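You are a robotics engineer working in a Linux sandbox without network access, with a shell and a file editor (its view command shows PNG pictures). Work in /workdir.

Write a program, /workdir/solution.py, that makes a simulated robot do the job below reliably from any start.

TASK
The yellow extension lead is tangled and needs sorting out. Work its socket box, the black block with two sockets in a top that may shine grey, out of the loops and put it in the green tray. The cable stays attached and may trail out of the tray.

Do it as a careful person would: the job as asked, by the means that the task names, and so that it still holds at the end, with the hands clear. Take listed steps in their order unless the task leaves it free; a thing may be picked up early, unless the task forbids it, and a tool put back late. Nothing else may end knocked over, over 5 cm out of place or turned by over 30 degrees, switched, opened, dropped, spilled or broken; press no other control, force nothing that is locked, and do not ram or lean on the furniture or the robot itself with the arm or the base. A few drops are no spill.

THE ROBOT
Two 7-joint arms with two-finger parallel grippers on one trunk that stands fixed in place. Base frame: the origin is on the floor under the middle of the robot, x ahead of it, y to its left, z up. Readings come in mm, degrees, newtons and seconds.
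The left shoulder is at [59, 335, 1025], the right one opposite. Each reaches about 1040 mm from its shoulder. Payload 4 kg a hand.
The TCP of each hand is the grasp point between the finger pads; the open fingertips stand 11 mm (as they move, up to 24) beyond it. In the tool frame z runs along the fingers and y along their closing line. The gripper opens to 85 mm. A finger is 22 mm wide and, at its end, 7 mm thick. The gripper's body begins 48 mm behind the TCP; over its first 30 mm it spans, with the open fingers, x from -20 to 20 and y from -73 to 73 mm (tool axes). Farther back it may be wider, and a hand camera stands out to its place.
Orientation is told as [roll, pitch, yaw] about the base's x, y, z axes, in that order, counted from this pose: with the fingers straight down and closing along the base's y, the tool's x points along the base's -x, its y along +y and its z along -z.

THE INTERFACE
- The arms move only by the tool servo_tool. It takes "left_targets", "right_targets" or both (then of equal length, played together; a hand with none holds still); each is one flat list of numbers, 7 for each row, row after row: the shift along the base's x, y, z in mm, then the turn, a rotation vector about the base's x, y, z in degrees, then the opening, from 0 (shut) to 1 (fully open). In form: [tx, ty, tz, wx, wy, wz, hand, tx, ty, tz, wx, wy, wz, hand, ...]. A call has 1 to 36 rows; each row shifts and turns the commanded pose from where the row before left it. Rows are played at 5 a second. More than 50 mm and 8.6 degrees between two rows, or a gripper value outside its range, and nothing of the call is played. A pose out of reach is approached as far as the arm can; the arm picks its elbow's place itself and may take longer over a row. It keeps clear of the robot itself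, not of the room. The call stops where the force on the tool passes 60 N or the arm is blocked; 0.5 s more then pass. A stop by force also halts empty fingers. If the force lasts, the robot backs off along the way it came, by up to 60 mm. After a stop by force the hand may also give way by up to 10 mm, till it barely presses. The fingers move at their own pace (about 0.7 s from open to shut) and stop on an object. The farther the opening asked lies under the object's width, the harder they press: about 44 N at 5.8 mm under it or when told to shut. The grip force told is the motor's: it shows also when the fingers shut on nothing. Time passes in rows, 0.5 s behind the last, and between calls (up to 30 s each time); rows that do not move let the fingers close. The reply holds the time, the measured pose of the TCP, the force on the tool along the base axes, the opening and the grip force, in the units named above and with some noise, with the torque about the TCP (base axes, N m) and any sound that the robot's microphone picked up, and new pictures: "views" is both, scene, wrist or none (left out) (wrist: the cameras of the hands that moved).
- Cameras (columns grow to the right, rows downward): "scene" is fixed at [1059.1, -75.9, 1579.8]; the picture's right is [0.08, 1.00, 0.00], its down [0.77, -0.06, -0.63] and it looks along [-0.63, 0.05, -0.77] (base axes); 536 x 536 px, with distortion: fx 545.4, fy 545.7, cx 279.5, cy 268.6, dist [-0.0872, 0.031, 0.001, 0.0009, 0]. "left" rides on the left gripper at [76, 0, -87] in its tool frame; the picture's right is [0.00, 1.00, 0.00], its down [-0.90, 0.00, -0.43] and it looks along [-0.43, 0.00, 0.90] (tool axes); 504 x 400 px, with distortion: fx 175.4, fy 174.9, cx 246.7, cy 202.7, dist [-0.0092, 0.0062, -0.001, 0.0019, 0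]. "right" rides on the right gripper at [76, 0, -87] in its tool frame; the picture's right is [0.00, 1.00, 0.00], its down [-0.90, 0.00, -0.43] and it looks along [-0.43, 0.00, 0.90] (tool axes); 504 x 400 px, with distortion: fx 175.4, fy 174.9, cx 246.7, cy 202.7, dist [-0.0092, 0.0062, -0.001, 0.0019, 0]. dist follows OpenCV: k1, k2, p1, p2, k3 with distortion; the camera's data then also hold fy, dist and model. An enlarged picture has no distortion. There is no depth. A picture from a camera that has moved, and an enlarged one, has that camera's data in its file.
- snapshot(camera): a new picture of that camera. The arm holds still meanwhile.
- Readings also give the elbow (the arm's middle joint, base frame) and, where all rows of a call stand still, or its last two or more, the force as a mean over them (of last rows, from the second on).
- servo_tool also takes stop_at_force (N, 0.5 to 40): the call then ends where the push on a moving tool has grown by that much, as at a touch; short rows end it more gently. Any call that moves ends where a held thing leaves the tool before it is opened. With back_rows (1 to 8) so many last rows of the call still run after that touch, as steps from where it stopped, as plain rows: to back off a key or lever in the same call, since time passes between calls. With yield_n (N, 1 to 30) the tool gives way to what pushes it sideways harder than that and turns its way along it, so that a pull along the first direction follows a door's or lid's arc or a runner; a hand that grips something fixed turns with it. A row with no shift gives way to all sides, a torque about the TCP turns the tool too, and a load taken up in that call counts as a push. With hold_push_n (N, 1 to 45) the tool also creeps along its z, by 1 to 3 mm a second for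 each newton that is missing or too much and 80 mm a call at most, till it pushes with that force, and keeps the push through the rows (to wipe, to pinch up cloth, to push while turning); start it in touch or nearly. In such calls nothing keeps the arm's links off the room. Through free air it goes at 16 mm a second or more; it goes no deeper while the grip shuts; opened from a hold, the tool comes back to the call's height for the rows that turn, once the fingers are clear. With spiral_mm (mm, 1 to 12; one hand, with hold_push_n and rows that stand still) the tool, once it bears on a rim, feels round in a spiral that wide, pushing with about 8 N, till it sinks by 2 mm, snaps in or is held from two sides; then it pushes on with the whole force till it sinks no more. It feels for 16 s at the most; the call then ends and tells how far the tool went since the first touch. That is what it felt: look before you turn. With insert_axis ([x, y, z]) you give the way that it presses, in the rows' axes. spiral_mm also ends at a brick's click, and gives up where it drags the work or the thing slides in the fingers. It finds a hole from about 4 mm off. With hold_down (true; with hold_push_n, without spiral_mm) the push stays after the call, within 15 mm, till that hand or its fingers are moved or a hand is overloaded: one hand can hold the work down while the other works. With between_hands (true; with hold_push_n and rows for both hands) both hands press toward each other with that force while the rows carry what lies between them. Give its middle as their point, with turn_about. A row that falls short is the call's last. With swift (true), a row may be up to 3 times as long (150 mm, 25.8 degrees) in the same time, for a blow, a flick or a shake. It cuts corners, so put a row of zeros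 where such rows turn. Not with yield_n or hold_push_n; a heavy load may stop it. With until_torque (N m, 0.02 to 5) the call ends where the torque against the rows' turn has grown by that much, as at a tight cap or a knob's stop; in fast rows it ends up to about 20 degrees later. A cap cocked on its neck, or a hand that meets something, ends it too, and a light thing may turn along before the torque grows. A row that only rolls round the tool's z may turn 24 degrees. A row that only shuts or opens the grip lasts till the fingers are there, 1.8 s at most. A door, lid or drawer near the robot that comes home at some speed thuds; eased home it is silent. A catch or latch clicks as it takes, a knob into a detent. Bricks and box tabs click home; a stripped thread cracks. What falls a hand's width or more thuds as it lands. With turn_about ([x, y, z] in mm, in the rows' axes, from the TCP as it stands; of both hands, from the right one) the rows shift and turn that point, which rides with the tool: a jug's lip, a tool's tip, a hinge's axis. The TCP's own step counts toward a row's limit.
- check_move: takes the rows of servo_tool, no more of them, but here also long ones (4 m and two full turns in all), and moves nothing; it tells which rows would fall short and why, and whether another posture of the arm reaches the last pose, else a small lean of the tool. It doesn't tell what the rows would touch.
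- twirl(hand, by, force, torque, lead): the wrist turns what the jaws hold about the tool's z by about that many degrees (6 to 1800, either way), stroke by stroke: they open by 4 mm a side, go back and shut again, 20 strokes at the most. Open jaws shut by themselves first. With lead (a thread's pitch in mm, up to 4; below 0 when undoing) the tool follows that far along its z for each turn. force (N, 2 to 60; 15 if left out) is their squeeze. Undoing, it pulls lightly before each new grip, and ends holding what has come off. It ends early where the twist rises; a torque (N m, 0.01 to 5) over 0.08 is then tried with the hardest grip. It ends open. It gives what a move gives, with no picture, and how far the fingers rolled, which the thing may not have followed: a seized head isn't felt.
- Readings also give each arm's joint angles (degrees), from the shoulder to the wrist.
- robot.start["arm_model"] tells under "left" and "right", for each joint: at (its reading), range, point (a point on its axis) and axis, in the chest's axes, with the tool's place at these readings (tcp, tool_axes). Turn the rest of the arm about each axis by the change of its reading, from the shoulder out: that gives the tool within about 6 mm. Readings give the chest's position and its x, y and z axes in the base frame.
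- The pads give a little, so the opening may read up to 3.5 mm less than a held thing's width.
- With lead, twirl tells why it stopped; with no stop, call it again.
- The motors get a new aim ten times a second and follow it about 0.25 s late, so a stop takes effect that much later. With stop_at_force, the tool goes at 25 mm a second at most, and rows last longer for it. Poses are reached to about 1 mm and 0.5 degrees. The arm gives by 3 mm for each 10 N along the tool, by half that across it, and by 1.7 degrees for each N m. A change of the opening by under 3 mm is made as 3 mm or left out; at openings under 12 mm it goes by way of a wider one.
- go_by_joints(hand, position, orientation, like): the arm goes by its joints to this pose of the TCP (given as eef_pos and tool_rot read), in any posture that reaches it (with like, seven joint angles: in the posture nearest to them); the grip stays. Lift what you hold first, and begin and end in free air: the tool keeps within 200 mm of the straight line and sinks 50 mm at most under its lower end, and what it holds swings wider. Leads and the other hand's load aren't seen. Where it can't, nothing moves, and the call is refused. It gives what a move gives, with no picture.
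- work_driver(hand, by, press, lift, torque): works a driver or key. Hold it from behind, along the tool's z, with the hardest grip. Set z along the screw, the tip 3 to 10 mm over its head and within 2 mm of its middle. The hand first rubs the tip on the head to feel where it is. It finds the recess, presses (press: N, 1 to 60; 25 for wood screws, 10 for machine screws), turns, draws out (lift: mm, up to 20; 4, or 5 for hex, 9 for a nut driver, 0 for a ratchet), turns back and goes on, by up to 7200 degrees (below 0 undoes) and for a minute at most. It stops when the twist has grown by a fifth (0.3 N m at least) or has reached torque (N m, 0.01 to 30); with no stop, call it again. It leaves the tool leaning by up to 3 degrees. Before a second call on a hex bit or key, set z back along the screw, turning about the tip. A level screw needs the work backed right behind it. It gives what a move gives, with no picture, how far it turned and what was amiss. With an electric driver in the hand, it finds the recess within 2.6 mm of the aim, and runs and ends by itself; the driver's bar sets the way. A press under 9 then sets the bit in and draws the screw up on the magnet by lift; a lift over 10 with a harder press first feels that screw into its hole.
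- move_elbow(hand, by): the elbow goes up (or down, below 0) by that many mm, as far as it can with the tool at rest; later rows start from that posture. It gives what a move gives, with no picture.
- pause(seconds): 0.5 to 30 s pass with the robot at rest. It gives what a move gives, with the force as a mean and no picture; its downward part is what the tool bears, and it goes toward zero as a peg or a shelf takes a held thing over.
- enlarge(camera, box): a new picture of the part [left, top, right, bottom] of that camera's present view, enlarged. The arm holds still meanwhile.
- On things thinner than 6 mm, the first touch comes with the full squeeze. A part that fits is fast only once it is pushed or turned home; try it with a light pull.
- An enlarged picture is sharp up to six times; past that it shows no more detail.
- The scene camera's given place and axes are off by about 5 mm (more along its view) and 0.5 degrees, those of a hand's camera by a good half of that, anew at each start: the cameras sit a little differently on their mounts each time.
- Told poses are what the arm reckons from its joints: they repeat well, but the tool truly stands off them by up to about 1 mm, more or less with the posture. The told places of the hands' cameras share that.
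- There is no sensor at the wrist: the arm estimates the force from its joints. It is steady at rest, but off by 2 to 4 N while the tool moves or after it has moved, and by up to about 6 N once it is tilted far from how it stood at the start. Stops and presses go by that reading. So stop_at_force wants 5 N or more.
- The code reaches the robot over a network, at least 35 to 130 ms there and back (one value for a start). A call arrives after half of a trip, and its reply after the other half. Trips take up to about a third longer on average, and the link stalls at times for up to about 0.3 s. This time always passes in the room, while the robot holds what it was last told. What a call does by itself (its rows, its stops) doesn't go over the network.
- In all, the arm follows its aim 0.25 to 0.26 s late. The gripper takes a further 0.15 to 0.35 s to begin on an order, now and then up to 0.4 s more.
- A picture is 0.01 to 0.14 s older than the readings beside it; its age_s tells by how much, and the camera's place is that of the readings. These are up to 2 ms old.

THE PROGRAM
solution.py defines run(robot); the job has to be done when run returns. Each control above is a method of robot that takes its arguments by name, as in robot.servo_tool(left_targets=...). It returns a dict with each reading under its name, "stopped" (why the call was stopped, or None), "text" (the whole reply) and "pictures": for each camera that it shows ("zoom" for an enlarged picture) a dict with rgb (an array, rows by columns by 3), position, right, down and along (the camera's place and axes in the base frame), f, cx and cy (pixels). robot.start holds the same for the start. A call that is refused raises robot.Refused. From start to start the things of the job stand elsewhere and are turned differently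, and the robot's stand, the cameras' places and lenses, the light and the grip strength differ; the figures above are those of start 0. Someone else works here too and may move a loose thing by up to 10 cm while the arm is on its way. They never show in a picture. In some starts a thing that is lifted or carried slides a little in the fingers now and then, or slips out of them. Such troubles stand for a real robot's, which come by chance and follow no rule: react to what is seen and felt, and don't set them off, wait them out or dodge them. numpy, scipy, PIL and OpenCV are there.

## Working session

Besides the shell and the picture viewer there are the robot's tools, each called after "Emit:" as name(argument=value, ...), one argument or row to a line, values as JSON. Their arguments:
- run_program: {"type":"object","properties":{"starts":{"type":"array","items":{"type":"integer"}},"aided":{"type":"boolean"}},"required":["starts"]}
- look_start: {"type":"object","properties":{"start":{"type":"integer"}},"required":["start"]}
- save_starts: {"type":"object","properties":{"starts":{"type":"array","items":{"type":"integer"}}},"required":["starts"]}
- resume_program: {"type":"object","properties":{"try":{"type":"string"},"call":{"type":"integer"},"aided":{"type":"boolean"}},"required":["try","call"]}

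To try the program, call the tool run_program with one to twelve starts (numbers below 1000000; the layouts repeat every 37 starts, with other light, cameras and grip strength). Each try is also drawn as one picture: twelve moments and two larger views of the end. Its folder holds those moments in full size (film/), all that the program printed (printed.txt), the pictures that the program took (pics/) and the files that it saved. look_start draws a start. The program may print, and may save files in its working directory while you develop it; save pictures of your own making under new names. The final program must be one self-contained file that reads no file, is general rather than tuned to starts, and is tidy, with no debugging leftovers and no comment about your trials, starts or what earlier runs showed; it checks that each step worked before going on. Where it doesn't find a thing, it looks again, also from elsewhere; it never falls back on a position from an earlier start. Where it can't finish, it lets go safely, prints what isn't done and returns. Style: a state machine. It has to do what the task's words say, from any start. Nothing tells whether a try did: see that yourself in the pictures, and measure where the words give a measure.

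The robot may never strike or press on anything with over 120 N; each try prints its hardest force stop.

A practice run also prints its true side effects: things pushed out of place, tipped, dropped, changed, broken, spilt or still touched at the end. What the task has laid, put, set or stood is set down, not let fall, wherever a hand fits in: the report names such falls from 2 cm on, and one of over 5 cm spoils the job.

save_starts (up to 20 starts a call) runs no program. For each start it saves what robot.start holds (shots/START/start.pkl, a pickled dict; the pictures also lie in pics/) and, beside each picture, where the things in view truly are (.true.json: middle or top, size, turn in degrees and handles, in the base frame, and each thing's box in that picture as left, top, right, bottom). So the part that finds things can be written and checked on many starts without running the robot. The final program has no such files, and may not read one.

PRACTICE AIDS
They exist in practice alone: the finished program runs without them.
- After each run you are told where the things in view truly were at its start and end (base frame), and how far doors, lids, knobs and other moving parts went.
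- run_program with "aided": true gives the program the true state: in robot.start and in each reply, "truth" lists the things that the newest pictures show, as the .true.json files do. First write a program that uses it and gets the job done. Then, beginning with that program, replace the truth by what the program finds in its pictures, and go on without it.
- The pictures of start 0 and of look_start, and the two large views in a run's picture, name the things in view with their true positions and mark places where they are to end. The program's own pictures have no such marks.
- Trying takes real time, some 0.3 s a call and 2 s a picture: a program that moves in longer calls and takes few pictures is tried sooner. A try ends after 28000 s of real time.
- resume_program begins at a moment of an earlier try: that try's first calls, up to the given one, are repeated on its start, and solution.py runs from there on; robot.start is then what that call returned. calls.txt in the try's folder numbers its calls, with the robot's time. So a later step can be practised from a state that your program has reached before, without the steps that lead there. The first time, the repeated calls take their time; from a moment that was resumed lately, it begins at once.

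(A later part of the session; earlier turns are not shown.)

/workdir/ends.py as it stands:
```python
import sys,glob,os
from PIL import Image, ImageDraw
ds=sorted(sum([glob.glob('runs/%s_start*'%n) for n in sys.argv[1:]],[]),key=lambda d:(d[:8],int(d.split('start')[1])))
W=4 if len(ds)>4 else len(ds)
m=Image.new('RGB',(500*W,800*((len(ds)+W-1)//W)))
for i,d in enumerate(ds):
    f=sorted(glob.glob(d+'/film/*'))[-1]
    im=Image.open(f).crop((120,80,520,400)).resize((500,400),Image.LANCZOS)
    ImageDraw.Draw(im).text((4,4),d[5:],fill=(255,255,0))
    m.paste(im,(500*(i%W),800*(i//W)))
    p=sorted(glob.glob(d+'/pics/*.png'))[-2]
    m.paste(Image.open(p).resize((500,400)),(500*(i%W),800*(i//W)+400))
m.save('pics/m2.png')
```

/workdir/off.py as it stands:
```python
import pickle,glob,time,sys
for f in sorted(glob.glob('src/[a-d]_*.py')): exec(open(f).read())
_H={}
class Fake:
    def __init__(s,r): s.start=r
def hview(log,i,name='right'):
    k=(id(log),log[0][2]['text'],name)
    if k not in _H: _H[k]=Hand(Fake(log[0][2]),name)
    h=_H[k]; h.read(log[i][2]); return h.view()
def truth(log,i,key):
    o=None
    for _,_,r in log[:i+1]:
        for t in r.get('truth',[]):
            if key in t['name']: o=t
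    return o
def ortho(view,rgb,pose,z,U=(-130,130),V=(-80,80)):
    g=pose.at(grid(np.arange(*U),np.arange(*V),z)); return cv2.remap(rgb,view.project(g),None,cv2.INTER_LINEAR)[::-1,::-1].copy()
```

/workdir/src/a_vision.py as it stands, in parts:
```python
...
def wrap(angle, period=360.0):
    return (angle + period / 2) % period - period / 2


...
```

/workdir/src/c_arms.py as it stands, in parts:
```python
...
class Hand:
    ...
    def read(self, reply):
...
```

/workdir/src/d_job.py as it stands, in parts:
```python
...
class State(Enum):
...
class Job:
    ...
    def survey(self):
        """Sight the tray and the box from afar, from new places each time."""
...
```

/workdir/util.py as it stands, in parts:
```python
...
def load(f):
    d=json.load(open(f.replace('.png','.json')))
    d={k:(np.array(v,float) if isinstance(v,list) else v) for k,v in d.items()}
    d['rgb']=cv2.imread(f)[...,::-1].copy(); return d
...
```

```bash
cd /workdir && for d in runs/033_*; do echo == $d; grep -A2 -E "^DROP|left the tool" $d/full.txt | cut -c1-110; done
```

```text
== runs/033_start37
DROP carry 4 32
   #21 t=60.5 r [693, -81, 862] [0, 35, -105] [2, -1, 4] 76.5 [-13, 60, -46, 71, 10, 43, 60] 
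        T  box [704.0, -128.0, 768.0] 40 178
== runs/033_start40
DROP carry 12 36
   #21 t=66.2 r [734, 43, 828] [0, 45, -105] [1, 2, 1] 76.8 [-4, 74, -53, 58, 14, 38, 59] 
        T  box [748.0, -11.0, 751.0] 65 168
== runs/033_start56
DROP carry 20 34
   #21 t=71.2 r [561, -23, 824] [0, 35, -94] [0, 1, -4] 76.8 [-17, 63, -60, 93, 35, 33, 44] 
        T  box [612.0, -42.0, 740.0] 51 180
== runs/033_start74
DROP carry 8 32
   #21 t=68.6 r [690, -17, 845] [0, 35, -105] [1, 1, 1] 76.4 [-9, 66, -54, 69, 27, 42, 45] 
        T  box [686.0, -45.0, 755.0] 59 163
== runs/033_start75
DROP carry 4 32
   #21 t=65.7 r [694, -82, 864] [0, 34, -105] [-2, -1, 2] 76.6 [-11, 58, -40, 70, 3, 44, 65] 
        T  box [703.0, -126.0, 768.0] 38 177
== runs/033_start76
DROP carry 13 25
   #21 t=64.7 r [733, 58, 822] [0, 35, -105] [3, 1, -2] 76.5 [3, 73, -53, 49, 27, 48, 46] 
        T  box [747.0, 3.0, 750.0] 66 171
== runs/033_start78
DROP carry 9 36
   #21 t=65.7 r [737, -2, 842] [0, 35, -105] [0, 1, 0] 76.7 [3, 64, -30, 54, -4, 48, 65] 
        T  box [738.0, -39.0, 753.0] 61 161
== runs/033_start79
DROP carry 3 32
   #21 t=63.6 r [746, -96, 867] [0, 35, -111] [2, 1, -1] 76.8 [-18, 75, -75, 60, 49, 56, 37] 
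        T  box [762.0, -133.0, 767.0] 34 177
```

```bash
cd /workdir && ls -d runs/03* | tail -3 && python ends.py 033 && sed -n 55,112p src/d_job.py && cat t8.py
```

```text
runs/033_start76
runs/033_start78
runs/033_start79
                print("The robot refused a move:", refusal)
                state = State.GIVE_UP
        getattr(self, state.name.lower())()

    # -------- states

    def survey(self):
        """Sight the tray and the box from afar, from new places each time."""
        if self.visits[State.SURVEY] == 1:
            scene = self.robot.start["pictures"]["scene"]
        else:
            angle, distance = VANTAGES[(self.visits[State.SURVEY] - 2) % len(VANTAGES)]
            for hand in (self.hand, self.other_hand):
                facing = angle * hand.side
                hand.move(hand_pose(hand.shoulder + towards(facing) * distance, facing, 35),
                          opening=FULL_GAP, views="wrist")
            scene = self.robot.snapshot(camera="scene")["pictures"]["scene"]
        views = [View(scene)] + [hand.view() for hand in self.hands]
        ahead, span = (550, 0), 650
        guesses = search(views, "green patch", TRAY, np.arange(640, 900, 25), ahead, span)
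        tray = find_tray(views, guesses[:4], height_doubt=15, least_score=0.2)
        if tray is None:
            return State.SURVEY
        self.tray, self.sightings = tray, []
        for guess in search(views, "grey", BOX, self.table + np.array([40, 60]), ahead, span):
            new = all(np.linalg.norm(guess.pos - place) > 120 for place in self.sightings)
            if new and self.plan_looks(guess.pos, BOX_LOOKS):
                self.sightings.append(guess.pos)
        return State.MEASURE_TRAY if self.sightings else State.SURVEY

    def measure_tray(self):
        """Look at the tray from close by, which also tells the table's height."""
        self.hand = min(self.hands, key=lambda hand: hand.distance(self.tray.pos))
        views = self.look_closely(self.tray.pos, TRAY_LOOKS)
        if not (views and self.update_tray(views, height_doubt=12)):
            return State.SURVEY
        self.hand = min(self.hands, key=lambda hand: hand.distance(self.sightings[0]))
        self.other_hand.park()
        return State.INSPECT

    def inspect(self):
        """Look at the box from close by and decide what it needs."""
        place = self.sightings.pop(0)
        views = self.look_closely(place, BOX_LOOKS)
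        self.box = find_box(views, place, self.table + np.arange(30, 81, 10)) if views else None
        if self.box is None:
            return State.INSPECT if self.sightings else State.SURVEY
        self.sightings = [self.box.pos]
        if np.linalg.norm((self.box.pos - place)[:2]) > 60:
            return State.INSPECT
        if self.tangle is None:
            self.tangle = self.box.pos
        self.strands = strands_on(views, self.box)
        print("strands", len(self.strands), len(self.strands) and (self.strands.min(0), self.strands.max(0)))  #DEV
        if np.linalg.norm(self.box.pos - self.tray.pos) > 150:
            return State.UNLOOP if (self.strands[:, 0] < 55).sum() > 40 else State.GRASP
        for view in views:
            view.hide(self.box.at(corners(BOX + 4)))
exec(open('off.py').read())
import builtins
for s in range(20):
    import json
    st=pickle.load(open(f'shots/{s}/start.pkl','rb')); L=[(0,0,st)]
    t={t['name']:t for c in['scene','left','right'] for t in json.load(open(f'shots/{s}/pics/000_{c}.true.json'))['things']}
    b=t['black socket box']; t=t['pale green tray']
    V=[View(st['pictures']['scene']),hview(L,0,'left'),hview(L,0)]
    t0=time.time(); print=lambda *a: builtins.print(a[-1],end=' ')
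    p=find_tray(V,search(V,'green patch',TRAY,np.arange(640,900,25),(550,0),650)[:4],15,.2)
    c=search(V,'grey',BOX,p.pos[2]-22+np.array([40,60]),(550,0),650)
    print=builtins.print; print(s,(p.pos-t['centre']).round(),round(wrap(p.heading-t['yaw'],180)),round(time.time()-t0,1),[int(np.linalg.norm((q.pos-b['centre'])[:2])) for q in c])
```

View /workdir/pics/m2.png

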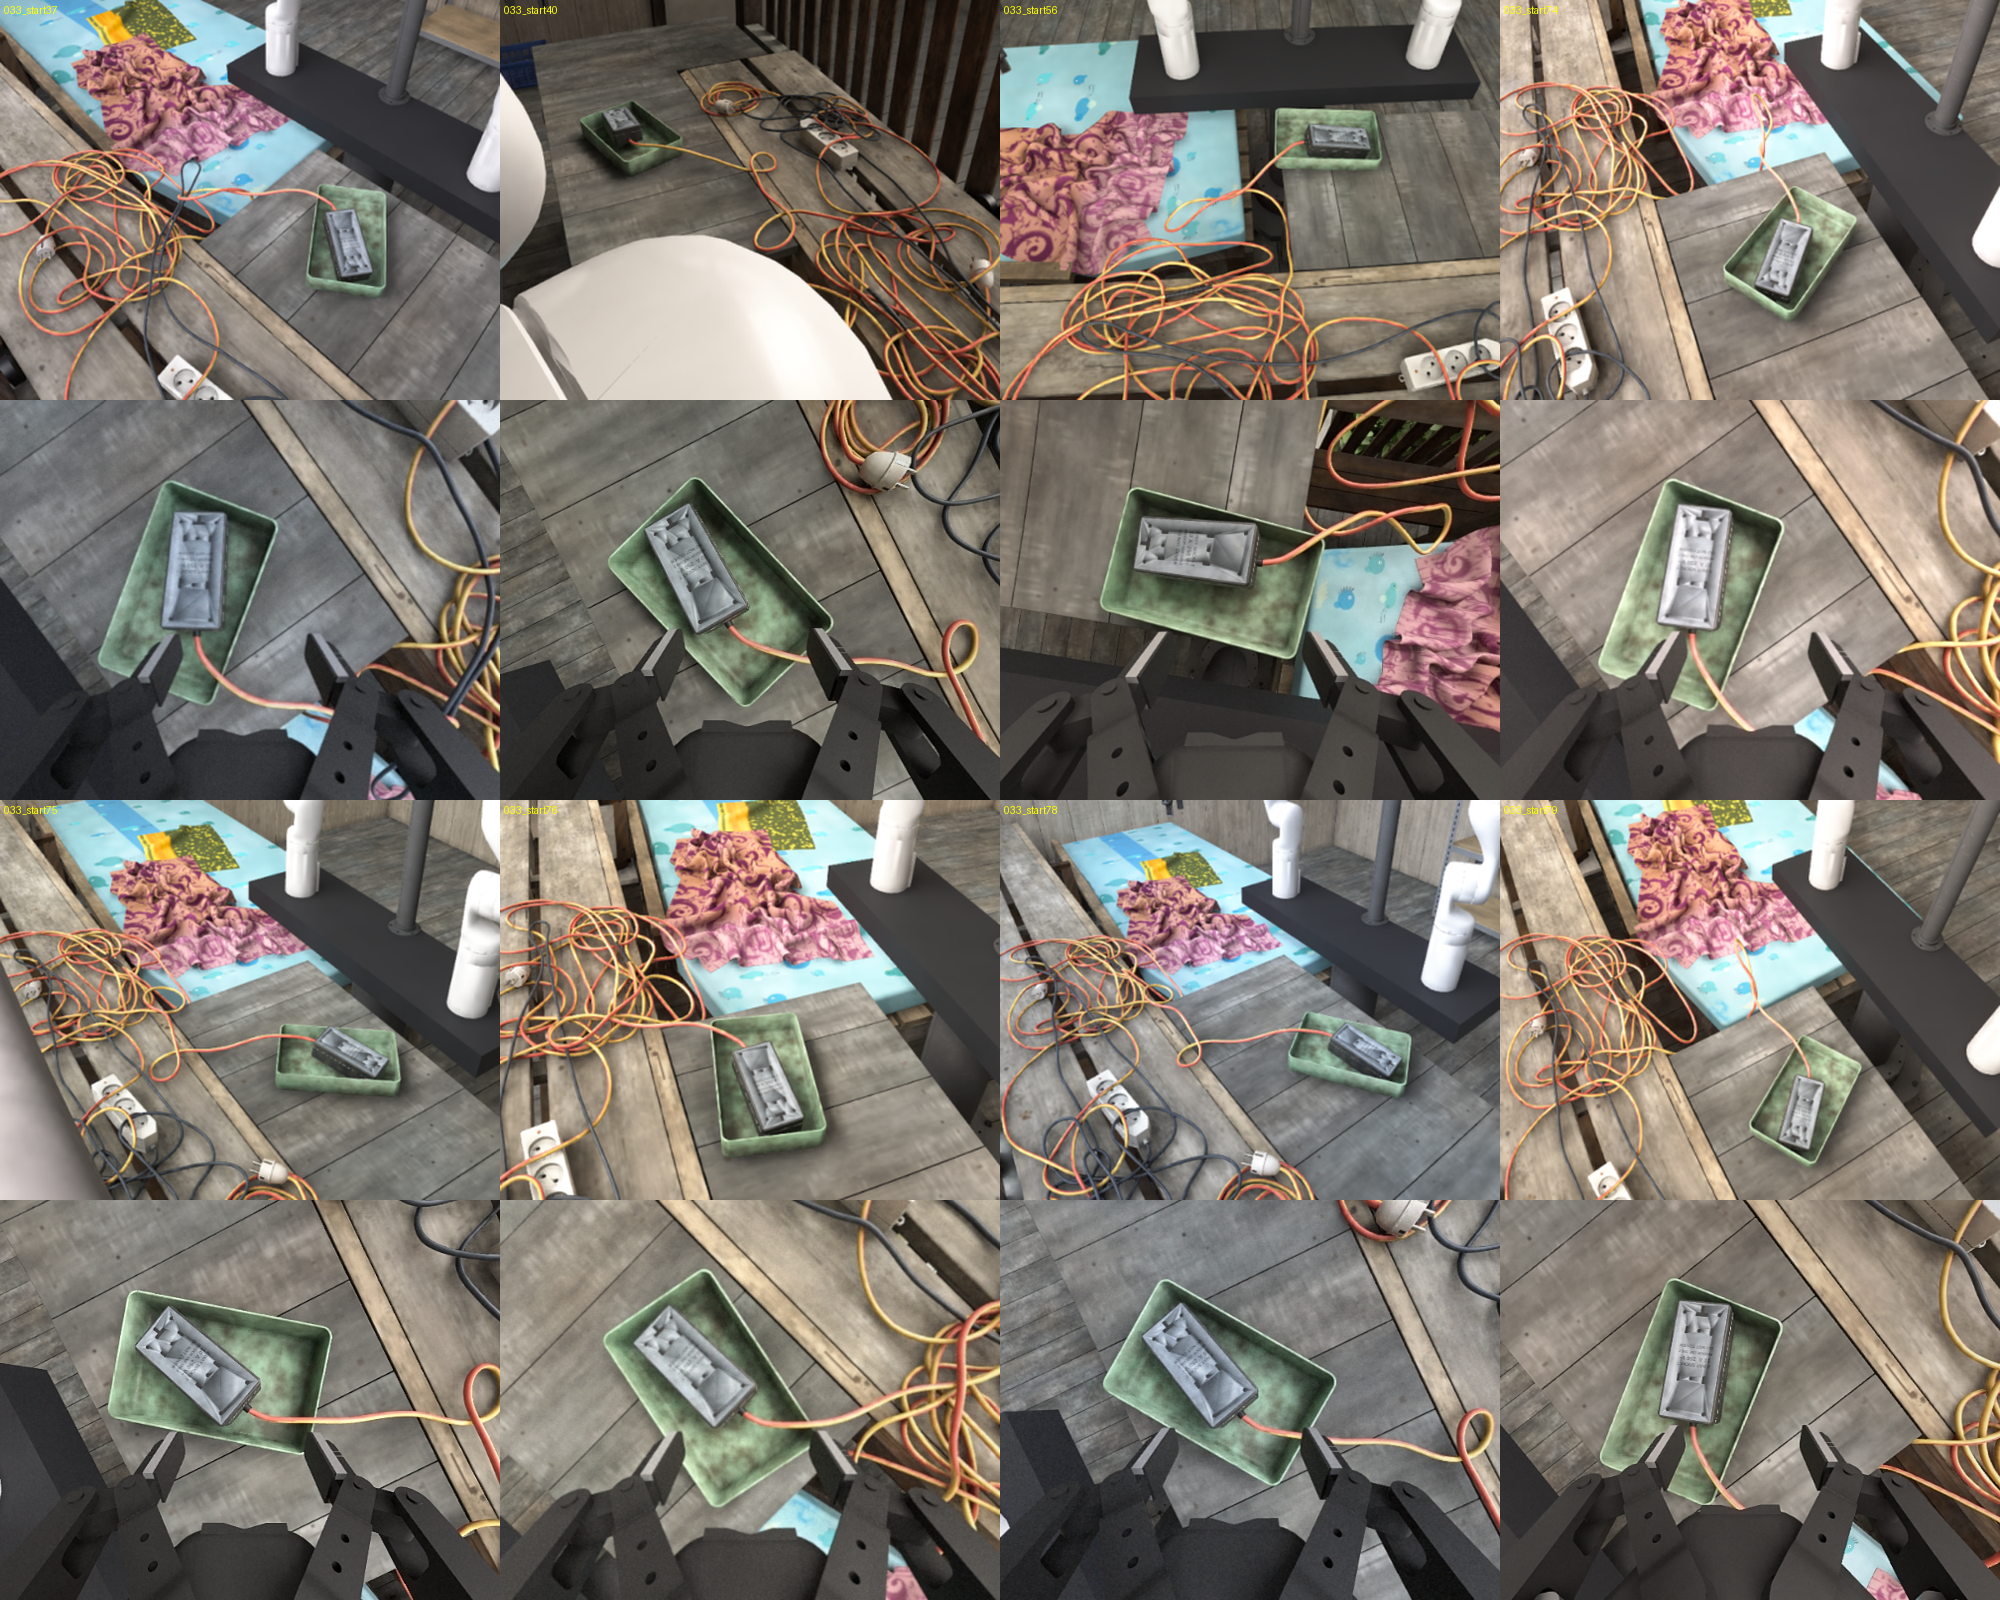

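Emit:
save_starts(
  starts=[111,112,113,114,115,116,117,118,119,120,121,122,123,124,125,126,127,128,129,130],
)

```text
shots/111: start.pkl, pics/000_scene.true.json, pics/000_right.true.json, pics/000_left.true.json
shots/112: start.pkl, pics/000_scene.true.json, pics/000_right.true.json, pics/000_left.true.json
shots/113: start.pkl, pics/000_scene.true.json, pics/000_right.true.json, pics/000_left.true.json
shots/114: start.pkl, pics/000_scene.true.json, pics/000_right.true.json, pics/000_left.true.json
shots/115: start.pkl, pics/000_scene.true.json, pics/000_right.true.json, pics/000_left.true.json
shots/116: start.pkl, pics/000_scene.true.json, pics/000_right.true.json, pics/000_left.true.json
shots/117: start.pkl, pics/000_scene.true.json, pics/000_right.true.json, pics/000_left.true.json
shots/118: start.pkl, pics/000_scene.true.json, pics/000_right.true.json, pics/000_left.true.json
shots/119: start.pkl, pics/000_scene.true.json, pics/000_right.true.json, pics/000_left.true.json
shots/120: start.pkl, pics/000_scene.true.json, pics/000_right.true.json, pics/000_left.true.json
shots/121: start.pkl, pics/000_scene.true.json, pics/000_right.true.json, pics/000_left.true.json
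shots/122: start.pkl, pics/000_scene.true.json, pics/000_right.true.json, pics/000_left.true.json
shots/123: start.pkl, pics/000_scene.true.json, pics/000_right.true.json, pics/000_left.true.json
shots/124: start.pkl, pics/000_scene.true.json, pics/000_right.true.json, pics/000_left.true.json
shots/125: start.pkl, pics/000_scene.true.json, pics/000_right.true.json, pics/000_left.true.json
shots/126: start.pkl, pics/000_scene.true.json, pics/000_right.true.json, pics/000_left.true.json
shots/127: start.pkl, pics/000_scene.true.json, pics/000_right.true.json, pics/000_left.true.json
shots/128: start.pkl, pics/000_scene.true.json, pics/000_right.true.json, pics/000_left.true.json
shots/129: start.pkl, pics/000_scene.true.json, pics/000_right.true.json, pics/000_left.true.json
shots/130: start.pkl, pics/000_scene.true.json, pics/000_right.true.json, pics/000_left.true.json
```

Emit:
save_starts(
  starts=[148,149,150,151,152,153,154,155,156,157,158,159,160,161,162,163,164,165,166,167],
)

```text
shots/148: start.pkl, pics/000_scene.true.json, pics/000_right.true.json, pics/000_left.true.json
shots/149: start.pkl, pics/000_scene.true.json, pics/000_right.true.json, pics/000_left.true.json
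shots/150: start.pkl, pics/000_scene.true.json, pics/000_right.true.json, pics/000_left.true.json
shots/151: start.pkl, pics/000_scene.true.json, pics/000_right.true.json, pics/000_left.true.json
shots/152: start.pkl, pics/000_scene.true.json, pics/000_right.true.json, pics/000_left.true.json
shots/153: start.pkl, pics/000_scene.true.json, pics/000_right.true.json, pics/000_left.true.json
shots/154: start.pkl, pics/000_scene.true.json, pics/000_right.true.json, pics/000_left.true.json
shots/155: start.pkl, pics/000_scene.true.json, pics/000_right.true.json, pics/000_left.true.json
shots/156: start.pkl, pics/000_scene.true.json, pics/000_right.true.json, pics/000_left.true.json
shots/157: start.pkl, pics/000_scene.true.json, pics/000_right.true.json, pics/000_left.true.json
shots/158: start.pkl, pics/000_scene.true.json, pics/000_right.true.json, pics/000_left.true.json
shots/159: start.pkl, pics/000_scene.true.json, pics/000_right.true.json, pics/000_left.true.json
shots/160: start.pkl, pics/000_scene.true.json, pics/000_right.true.json, pics/000_left.true.json
shots/161: start.pkl, pics/000_scene.true.json, pics/000_right.true.json, pics/000_left.true.json
shots/162: start.pkl, pics/000_scene.true.json, pics/000_right.true.json, pics/000_left.true.json
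shots/163: start.pkl, pics/000_scene.true.json, pics/000_right.true.json, pics/000_left.true.json
shots/164: start.pkl, pics/000_scene.true.json, pics/000_right.true.json, pics/000_left.true.json
shots/165: start.pkl, pics/000_scene.true.json, pics/000_right.true.json, pics/000_left.true.json
shots/166: start.pkl, pics/000_scene.true.json, pics/000_right.true.json, pics/000_left.true.json
shots/167: start.pkl, pics/000_scene.true.json, pics/000_right.true.json, pics/000_left.true.json
```

```bash
cd /workdir && cat > t15.py <<'EOF'
exec(open('off.py').read())
import builtins,json
for s in [int(a) for a in sys.argv[1:]]:
    st=pickle.load(open(f'shots/{s}/start.pkl','rb'))
    t={t['name']:t for c in['scene','left','right'] for t in json.load(open(f'shots/{s}/pics/000_{c}.true.json'))['things']}
    b=t.get('black socket box'); t=t.get('pale green tray')
    job=Job(Fake(st)); job.visits[State.SURVEY]=1
    print=lambda *a: builtins.print(np.max(a[-1],initial=0),end=' ')
    r=job.survey(); print=builtins.print
    if job.tray is None or not b or not t: print(s,r,bool(b),bool(t),job.sightings); continue
    p=job.tray
    print(s,(p.pos-t['centre']).round(),round(wrap(p.heading-t['yaw'],180)),[int(np.linalg.norm((q-b['centre'])[:2])) for q in job.sightings],[q[:2].astype(int).tolist() for q in job.sightings[1:]])
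EOF
python t15.py $(seq 111 130) $(seq 148 167); cat runs/02[28]*/full.txt runs/03[23]*/full.txt | grep -oE ' [lr] \[[-0-9]+, [-0-9]+, [-0-9]+' | tr -d '[,' | sort -k2 -n | head -8
```

```text
0.41 111 [-2.  2.  1.] 0 [9, 823, 645, 752] [[65, 320], [45, -325], [-35, 0]]
0.43 112 [ 2. -2.  5.] 0 [27] []
0.45 113 [-1.  0. -3.] 0 [6] []
0.61 114 [-4. -1.  4.] 0 [13, 567, 828] [[200, -420], [95, 305]]
0.37 115 [-4.  2. -5.] 0 [18, 871, 628, 882] [[90, 365], [105, -250], [-85, -555]]
0.6 116 [-2.  2.  3.] 0 [12] []
0.51 117 [-2. -0. -1.] 0 [2] []
0.48 118 [-3.  2. -1.] 1 [19] []
0.4 119 [ -5. -10.  -1.] 0 [35] []
0.56 120 [-6. -3.  8.] 1 [6, 463, 571, 806] [[220, -195], [120, -320], [-50, -560]]
0.36 121 [-3. -2.  8.] -1 [8] []
0.33 122 [ 15. -14.  14.] 1 [27, 548, 803] [[235, -455], [-45, -25]]
0.6 123 [-3. -1.  0.] -1 [13] []
0.61 124 [-1.  1.  2.] 0 [7, 401, 490] [[385, -425], [265, -370]]
0.53 125 [-5.  0.  2.] 0 [8] []
0.38 126 [ 1. -1. -3.] 0 [6, 712, 833, 1150] [[25, -305], [-100, -260], [-95, 575]]
0.51 127 [ 3. -4.  7.] -1 [17, 371, 421] [[365, -275], [345, -60]]
0.51 128 [  5.   5. -11.] 0 [28, 344, 494] [[395, -155], [260, -80]]
0.52 129 [-4. -1.  3.] 1 [9, 808, 607] [[85, 320], [80, -300]]
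0.58 130 [-3.  1. -4.] 1 [6, 624, 637] [[85, -95], [835, 345]]
0.59 148 [1. 3. 2.] 0 [32, 488] [[1025, 125]]
0.4 149 [ 1. -2.  3.] 0 [19] []
0.53 150 [-2.  1.  1.] 0 [9, 726, 649] [[15, -115], [90, -315]]
0.53 151 [-5. -3. 14.] 0 [6, 504] [[250, -370]]
0.44 152 [ 4.  6. -3.] -1 [2, 1001, 856] [[-80, 360], [10, 235]]
0.44 153 [-3. -1.  2.] 0 [4, 641, 719, 495] [[95, -295], [35, -400], [250, -335]]
0.52 154 [-1.  1.  1.] 0 [19] []
0.55 155 [-2. -4. 10.] 2 [6, 658, 794] [[25, -260], [-95, -385]]
0.41 156 [-3. -3.  2.] 1 [31, 945, 608] [[80, 360], [185, -60]]
0.58 157 [ 2.  1. -2.] 1 [22, 661, 794] [[50, -415], [-100, -360]]
0.38 158 [-7.  4.  3.] 0 [8, 653, 781] [[85, -305], [-10, -465]]
0.31 159 [-0. -1. -6.] 1 [20, 855, 627] [[85, 335], [120, -90]]
0.52 160 [ 2. -1.  1.] 0 [17, 644] [[90, -175]]
0.35 161 [ 7.  1. 13.] 0 [8, 726, 749] [[145, -650], [-15, -265]]
0.47 162 [-3. -0.  3.] 0 [804, 16, 917, 578] [[695, -235], [-100, 255], [110, -305]]
0.4 163 [-4. -1. -9.] 0 [12] []
0.39 164 [ 1.  3. -9.] 0 [18, 663] [[75, -310]]
0.54 165 [-4.  1.  1.] 0 [22, 303] [[435, -280]]
0.53 166 [-2. -1.  4.] 1 [16, 817, 613] [[60, 305], [75, -305]]
0.33 167 [-1. -0.  5.] 1 [9, 624, 885, 791] [[60, -315], [-100, 140], [-90, -445]]
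 r 176 61 873
 l 211 -19 930
 l 216 -20 931
 l 245 482 867
 l 261 78 930
 l 263 77 930
 l 269 390 935
 r 271 -27 864
```

```bash
cd /workdir && ls && cat mk.sh && wc -l src/* && cat src/d_job.py
```

```text
ends.py
exp_head.py
fl.sh
fz.sh
lay.py
lm.py
mk.sh
mont.py
off.py
pics
runs
shots
show.py
solution.py
src
start0
t1.py
t10.py
t11.py
t12.py
t13.py
t14.py
t15.py
t2.py
t3.py
t4.py
t5.py
t6.py
t7.py
t8.py
t9.py
ul.sh
util.py
#!/bin/bash
# mk.sh dev | final
cd /workdir
if [ "$1" = final ]; then cat src/[a-d]_*.py | grep -v '#DEV' > solution.py; else cat src/[a-d]_*.py $2 src/z_harness.py > solution.py; fi
python -c "import ast;ast.parse(open('solution.py').read())"; wc -l solution.py
  280 src/a_vision.py
   92 src/b_find.py
  152 src/c_arms.py
  370 src/d_job.py
   12 src/x_collect.py
   26 src/x_drop.py
   16 src/x_lift.py
    7 src/x_step.py
   21 src/x_unloop.py
   48 src/z_harness.py
 1024 total


# ---------------------------------------------------------------- the job

class State(Enum):
    SURVEY = auto()
    MEASURE_TRAY = auto()
    INSPECT = auto()
    UNLOOP = auto()
    GRASP = auto()
    LIFT = auto()
    CARRY = auto()
    AIM = auto()
    SHED = auto()
    SET_DOWN = auto()
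    DONE = auto()
    GIVE_UP = auto()


MOST_VISITS = {State.SURVEY: 6, State.MEASURE_TRAY: 6, State.INSPECT: 25, State.UNLOOP: 6,
               State.GRASP: 9, State.LIFT: 9, State.CARRY: 15, State.AIM: 15, State.SHED: 3,
               State.SET_DOWN: 8}
VANTAGES = ((-10, 480), (25, 420), (-25, 400))      # outward bearing and distance from a shoulder
BOX_LOOKS = ((-150, 40, 120), (-70, -60, 110), (-10, 45, 110))      # the TCP, from the thing
TRAY_LOOKS = ((-110, -50, 190), (-70, 50, 190))
CARRY_HEIGHT = TRAY[2] + BOX[2] / 2 + 35            # of the box's middle over the table


class Job:
    def __init__(self, robot):
        self.robot = robot
        self.hands = [Hand(robot, "right"), Hand(robot, "left")]
        self.hand = self.hands[0]
        self.visits = Counter()
        self.tray = self.box = None
        self.sightings = []     # places where the box may be, still to be inspected
        self.strands = None     # what lies on the box
        self.tangle = None      # where the cable leads
        self.held = None        # the box's pose in the frame of the hand that holds it
        self.snared = False     # whether a loop has come along with it
        self.spot = None        # where the box is to be set down

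    def run(self):
        state = State.SURVEY
        while state not in (State.DONE, State.GIVE_UP):
            self.visits[state] += 1
            print(state.name)
            if self.visits[state] > MOST_VISITS[state]:
                print("This step has been tried too often.")
                state = State.GIVE_UP
                continue
            try:
                state = getattr(self, state.name.lower())()
            except self.robot.Refused as refusal:
                print("The robot refused a move:", refusal)
                state = State.GIVE_UP
        getattr(self, state.name.lower())()

    # -------- states

    def survey(self):
        """Sight the tray and the box from afar, from new places each time."""
        if self.visits[State.SURVEY] == 1:
            scene = self.robot.start["pictures"]["scene"]
        else:
            angle, distance = VANTAGES[(self.visits[State.SURVEY] - 2) % len(VANTAGES)]
            for hand in (self.hand, self.other_hand):
                facing = angle * hand.side
                hand.move(hand_pose(hand.shoulder + towards(facing) * distance, facing, 35),
                          opening=FULL_GAP, views="wrist")
            scene = self.robot.snapshot(camera="scene")["pictures"]["scene"]
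        views = [View(scene)] + [hand.view() for hand in self.hands]
        ahead, span = (550, 0), 650
        guesses = search(views, "green patch", TRAY, np.arange(640, 900, 25), ahead, span)
        tray = find_tray(views, guesses[:4], height_doubt=15, least_score=0.2)
        if tray is None:
            return State.SURVEY
        self.tray, self.sightings = tray, []
        for guess in search(views, "grey", BOX, self.table + np.array([40, 60]), ahead, span):
            new = all(np.linalg.norm(guess.pos - place) > 120 for place in self.sightings)
            if new and self.plan_looks(guess.pos, BOX_LOOKS):
                self.sightings.append(guess.pos)
        return State.MEASURE_TRAY if self.sightings else State.SURVEY

    def measure_tray(self):
        """Look at the tray from close by, which also tells the table's height."""
        self.hand = min(self.hands, key=lambda hand: hand.distance(self.tray.pos))
        views = self.look_closely(self.tray.pos, TRAY_LOOKS)
        if not (views and self.update_tray(views, height_doubt=12)):
            return State.SURVEY
        self.hand = min(self.hands, key=lambda hand: hand.distance(self.sightings[0]))
        self.other_hand.park()
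        return State.INSPECT

    def inspect(self):
        """Look at the box from close by and decide what it needs."""
        place = self.sightings.pop(0)
        views = self.look_closely(place, BOX_LOOKS)
        self.box = find_box(views, place, self.table + np.arange(30, 81, 10)) if views else None
        if self.box is None:
            return State.INSPECT if self.sightings else State.SURVEY
        self.sightings = [self.box.pos]
        if np.linalg.norm((self.box.pos - place)[:2]) > 60:
            return State.INSPECT
        if self.tangle is None:
            self.tangle = self.box.pos
        self.strands = strands_on(views, self.box)
        print("strands", len(self.strands), len(self.strands) and (self.strands.min(0), self.strands.max(0)))  #DEV
        if np.linalg.norm(self.box.pos - self.tray.pos) > 150:
            return State.UNLOOP if (self.strands[:, 0] < 55).sum() > 40 else State.GRASP
        for view in views:
            view.hide(self.box.at(corners(BOX + 4)))
        if not self.update_tray(views):
            return State.SURVEY
        return State.DONE if lies_in(self.box, self.tray) else State.GRASP

    def unloop(self):
        """Pinch the strands that lie on the box, lift them over its nose and lay them down there.

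        They spring back, so they are first drawn well past the nose to gain slack,
        then eased against it, and the open hand backs away from them as it rises.
        """
        hand, box = self.hand, self.box.levelled()
        (u, v, z), facing, opening = pinch_place(self.strands)
        print("pinch", round(u), v, z, round(facing))  #DEV
        side, nose = np.sign(v), BOX[0] / 2

        def beside(along, out, up, facing=-side * 70):
            return hand.eased(box @ hand_pose([along, v + side * out, z + up], facing, 0))

        if hand.move(beside(u, 0, 75, facing), beside(u, 0, 40, facing), opening=opening):
            hand.move(beside(u, 0, 4, facing), step=10, stop_at_force=10)
            hand.jaws(0)
        if hand.opening == 0 and 1.5 < hand.gap < 4 * CABLE:
            square = -side * 90
            hand.move(beside(u + 3, 0, 45, facing), beside(nose + 12, 0, 50, square),
                      beside(nose + 20, 0, 2, square), beside(nose + 58, -20, -9, square), step=12)
            hand.move(beside(nose + 22, 3, -12, square), beside(nose + 8, 15, -13), step=8)
            hand.jaws(FULL_GAP)
            hand.move(beside(nose - 2, 15, -7), beside(nose - 25, 15, 80), step=12)
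        else:
            hand.jaws(opening)
            hand.move(beside(u, 0, 80, facing), step=12)
        return State.INSPECT

    def grasp(self):
        """Take the box by its long sides, in a way that also reaches the tray."""
        choice = self.choose_grip()
        if choice is None:
            print("The socket box is out of reach.")
            return State.GIVE_UP
        hand, grip = choice
        if hand is not self.hand:
            self.hand.park()
            self.hand = hand
        pose = self.box @ grip
        hand.move(hand.eased(pose.shifted(UP * 110)), pose.shifted(UP * 60), opening=FULL_GAP, views="wrist")
        box, score = fit([hand.view()], box_edges, self.box, [3, 3, 1.5, 1, 1, 2])
        print("recheck", (box.pos - self.box.pos).round(1), round(score, 2))  #DEV
        if score < 0.45 or np.linalg.norm(box.pos - self.box.pos) > 10:
            return State.INSPECT
        if hand.move(box @ grip, step=10, stop_at_force=10):
            hand.jaws(0)
        if not self.holding:
            self.let_go()
            return State.INSPECT
        self.held = grip.inverse()
        return State.LIFT

    def lift(self):
        """Lift the box; out of the tangle so high that the strands against its nose drop off."""
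        box = self.held_box.levelled()
        path = [box.shifted(UP * 80)]
        if np.linalg.norm(box.pos - self.tangle) < 150:
            inward = Pose(self.tangle + towards(box.heading) * 28, box.rot)
            path = [box.shifted(UP * 20), inward.shifted(UP * 75), inward.shifted(UP * 135)]
        self.move_box(*path, step=10)
        return State.CARRY if self.holding else self.lost()

    def carry(self):
        """Bring the box, nose first, to just short of its place."""
        self.spot = self.tray_spot() or self.handover_spot()
        if self.spot is None:
            print("There is no place within reach to set the socket box down.")
            return State.GIVE_UP
        height, box = self.table + CARRY_HEIGHT, self.held_box
        short = towards(self.spot.heading) * 70 + towards(bearing(self.spot.pos - self.tangle)) * 60
        path = [self.spot.shifted(-short).at_height(height)]
        corner = self.bench_corner()
        if corner.local(box.pos)[0] < -150:
            halfway = Pose.level((box.pos + corner.pos) / 2, corner.heading)
            path[:0] = [halfway.at_height(height + 40), corner.at_height(height)]
        self.move_box(*path, step=18, views="wrist")
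        return State.AIM if self.holding else self.lost()

    def aim(self):
        """See how the box sits in the fingers, that it is free, and where the tray stands now."""
        view, before = self.held_view(), self.tray
        self.snared = loop_at_nose(view, self.held_box)
        if self.snared and self.visits[State.SHED] < MOST_VISITS[State.SHED]:
            return State.SHED
        if not self.update_tray([view]) and lies_in(self.spot, before):
            scene = View(self.robot.snapshot(camera="scene")["pictures"]["scene"])
            self.update_tray([view, scene, self.other_hand.look()], least_score=0.2)
            return State.CARRY
        if np.linalg.norm(self.tray.pos - before.pos) > 35:
            print("The tray has moved.")
            return State.CARRY
        if lies_in(self.spot, before):
            self.spot = min(self.tray_spots(), key=lambda spot: abs(wrap(spot.heading - self.spot.heading)))
        return State.SET_DOWN if self.can_put(self.spot, slack=9) else State.CARRY

    def shed(self):
        """Draw the box back and up and swing its nose aside, out of a loop that has come along."""
        raised = self.held_box.levelled() @ Pose.level([-70, 0, 140], 0)
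        swung = raised @ Pose.level([0, 0, 0], 65 * (-1) ** self.visits[State.SHED])
        if self.can_put(swung, slack=25):
            self.move_box(raised, swung, raised, step=15)
        return State.CARRY if self.holding else self.lost()

    def set_down(self):
        """Lower the box until it is borne, and let go only if it has come all the way down."""
        touched = False
        if self.move_box(self.spot.shifted(UP * (TRAY[2] + 20)), step=15):
            self.move_box(self.spot.shifted(-UP * 15), step=5, stop_at_force=8, views="wrist")
            touched = bool(self.hand.stopped)
        if not self.holding:
            return self.lost()
        if touched:
            self.held_view()
        box = self.held_box
        if touched and box.at(corners(BOX))[:, 2].min() < self.table + 20:
            self.let_go()
            self.sightings = [box.pos]
            return State.INSPECT
        self.move_box(box.levelled().at_height(self.table + CARRY_HEIGHT), step=15)
        return State.CARRY

    def done(self):
        self.hand.park()
        if self.snared:
            print("Not quite done: the socket box lies in the tray, but a loop has come along.")
        else:
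            print("The socket box is out of the loops and lies in the tray.")

    def give_up(self):
        if self.holding:
            self.hand.move(self.hand.pose.at_height(self.table + 10), step=5, stop_at_force=8)
        self.let_go()
        print("Not done: the socket box has not been seen to lie in the green tray.")

    # -------- helpers

    @property
    def other_hand(self):
        return self.hands[self.hand is self.hands[0]]

    @property
    def table(self):
        return self.tray.pos[2] - TRAY[2] / 2

    @property
    def holding(self):
        return self.hand.opening == 0 and abs(self.hand.gap - BOX[1]) < 3.6

    @property
    def held_box(self):
        return self.hand.pose @ self.held

    def plan_looks(self, place, offsets):
        """A hand, if possible the one at work, and poses from which it sees the place."""
        plans = []
        for hand, twist in itertools.product(self.hands, (0, -45, 45, -85, 85)):
            frame = Pose.level(place, bearing(place - hand.shoulder) + twist * hand.side)
            looks = [hand.eased(frame @ hand_pose(offset, 0, LOOK_LEAN)) for offset in offsets]
            if all(map(hand.reaches, looks)):
                slant = max(abs(look.tilt - LOOK_LEAN) for look in looks)
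                plans.append((slant + abs(twist) / 8 + 25 * (hand is not self.hand), hand, looks))
        return cheapest(plans)

    def look_closely(self, place, offsets):
        self.hand, looks = self.plan_looks(place, offsets) or (self.hand, [])
        if np.linalg.norm((self.other_hand.pose.pos - place)[:2]) < 350:
            self.other_hand.park()
        views = []
        for pose in looks:
            self.hand.move(pose, opening=FULL_GAP, views="wrist")
            views.append(self.hand.view())
        return views

    def update_tray(self, views, height_doubt=0, least_score=0.4):
        guesses = search(views, "green patch", TRAY, [self.table + TRAY[2]], self.tray.pos, 300)
        tray = find_tray(views, [self.tray] + guesses[:4], height_doubt, least_score)
        self.tray = tray or self.tray
        return tray is not None

    def tray_spots(self):
        """Poses of the box in the tray, those with the cable end toward the tangle first.

        The nose goes near a wall, which leaves the cable most room to rise over the rim.
        """
        spots = []
        for end, skew in itertools.product((0, 180), range(-18, 19, 6)):
            length = np.ptp(Pose.level([0, 0, 0], skew).at(corners(BOX))[:, 0])
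            place = [(TRAY[0] - length) / 2 - TRAY_WALL - 10, 0, (BOX[2] - TRAY[2]) / 2 + TRAY_WALL]
            spots.append(self.tray @ Pose.level([0, 0, 0], end) @ Pose.level(place, skew))
        away = bearing(self.tray.pos - self.tangle)
        return sorted(spots, key=lambda spot: abs(wrap(spot.heading - away)))

    def tray_spot(self):
        return next(filter(self.can_put, self.tray_spots()), None)

    def handover_spot(self):
        """A place on the table, short of the tray, from which the other hand can take over."""
        heading = bearing(self.tray.pos - self.bench_corner().pos)
        spots = [Pose.level(self.tray.pos - towards(heading) * short, heading + skew)
                 .at_height(self.table + BOX[2] / 2)
                 for short in (240, 290, 340) for skew in (0, -25, 25, -50, 50)]
        return next(filter(self.can_put, spots), None)

    def bench_corner(self):
        """The box follows the bench sideways up to here, so that it is not carried over the floor."""
        sideways = np.clip(self.tray.pos[1] - self.tangle[1], -290, 290)
        return Pose.level(self.tangle + [0, sideways, 0], np.sign(sideways) * 75)

    def can_put(self, spot, slack=3):
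        return self.hand.reaches(spot @ self.held.inverse(), slack)

    def choose_grip(self):
        """A hand and its pose on the box; if possible one that can also put the box in the tray."""
        spots, choices = self.tray_spots(), []
        for hand, facing, lean in itertools.product(self.hands, (0, 180), (35, 45, 20, 5)):
            grip = hand_pose(towards(facing) * -8 + UP * 4, facing, lean)
            if hand.reaches(self.box @ grip):
                sagged = hand_pose(grip.pos, facing, lean - 5)
                rank = next((i for i, spot in enumerate(spots) if hand.reaches(spot @ sagged)), 100)
                cost = rank + 20 * (hand is not self.hand) + abs(lean - 35) / 4 + facing / 20
                choices.append((cost, hand, grip))
        return cheapest(choices)

    def move_box(self, *poses, **options):
        return self.hand.move(*[self.hand.eased(pose @ self.held.inverse()) for pose in poses], **options)

    def held_view(self):
        """Measure the box's seat in the fingers; give the hand's view with the box left out."""
        view = self.hand.view()
        box = find_held_box(view, self.held_box) or self.held_box
        self.held = self.hand.pose.inverse() @ box
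        view.hide(box.at(corners(BOX + 4)))
        return view

    def let_go(self):
        self.hand.jaws(FULL_GAP)
        pose = self.hand.pose
        self.hand.move(pose.shifted(UP * 70 - pose.rot[:, 2] * 40), step=15)

    def lost(self):
        print("The socket box slipped out of the fingers.")
        self.sightings = [self.held_box.at_height(self.table + BOX[2]).pos]
        self.let_go()
        return State.INSPECT


def cheapest(options):
    """Of tuples that begin with a cost, the rest of the cheapest one, or None."""
    return min(options, key=lambda option: option[0])[1:] if options else None


def run(robot):
    Job(robot).run()
```

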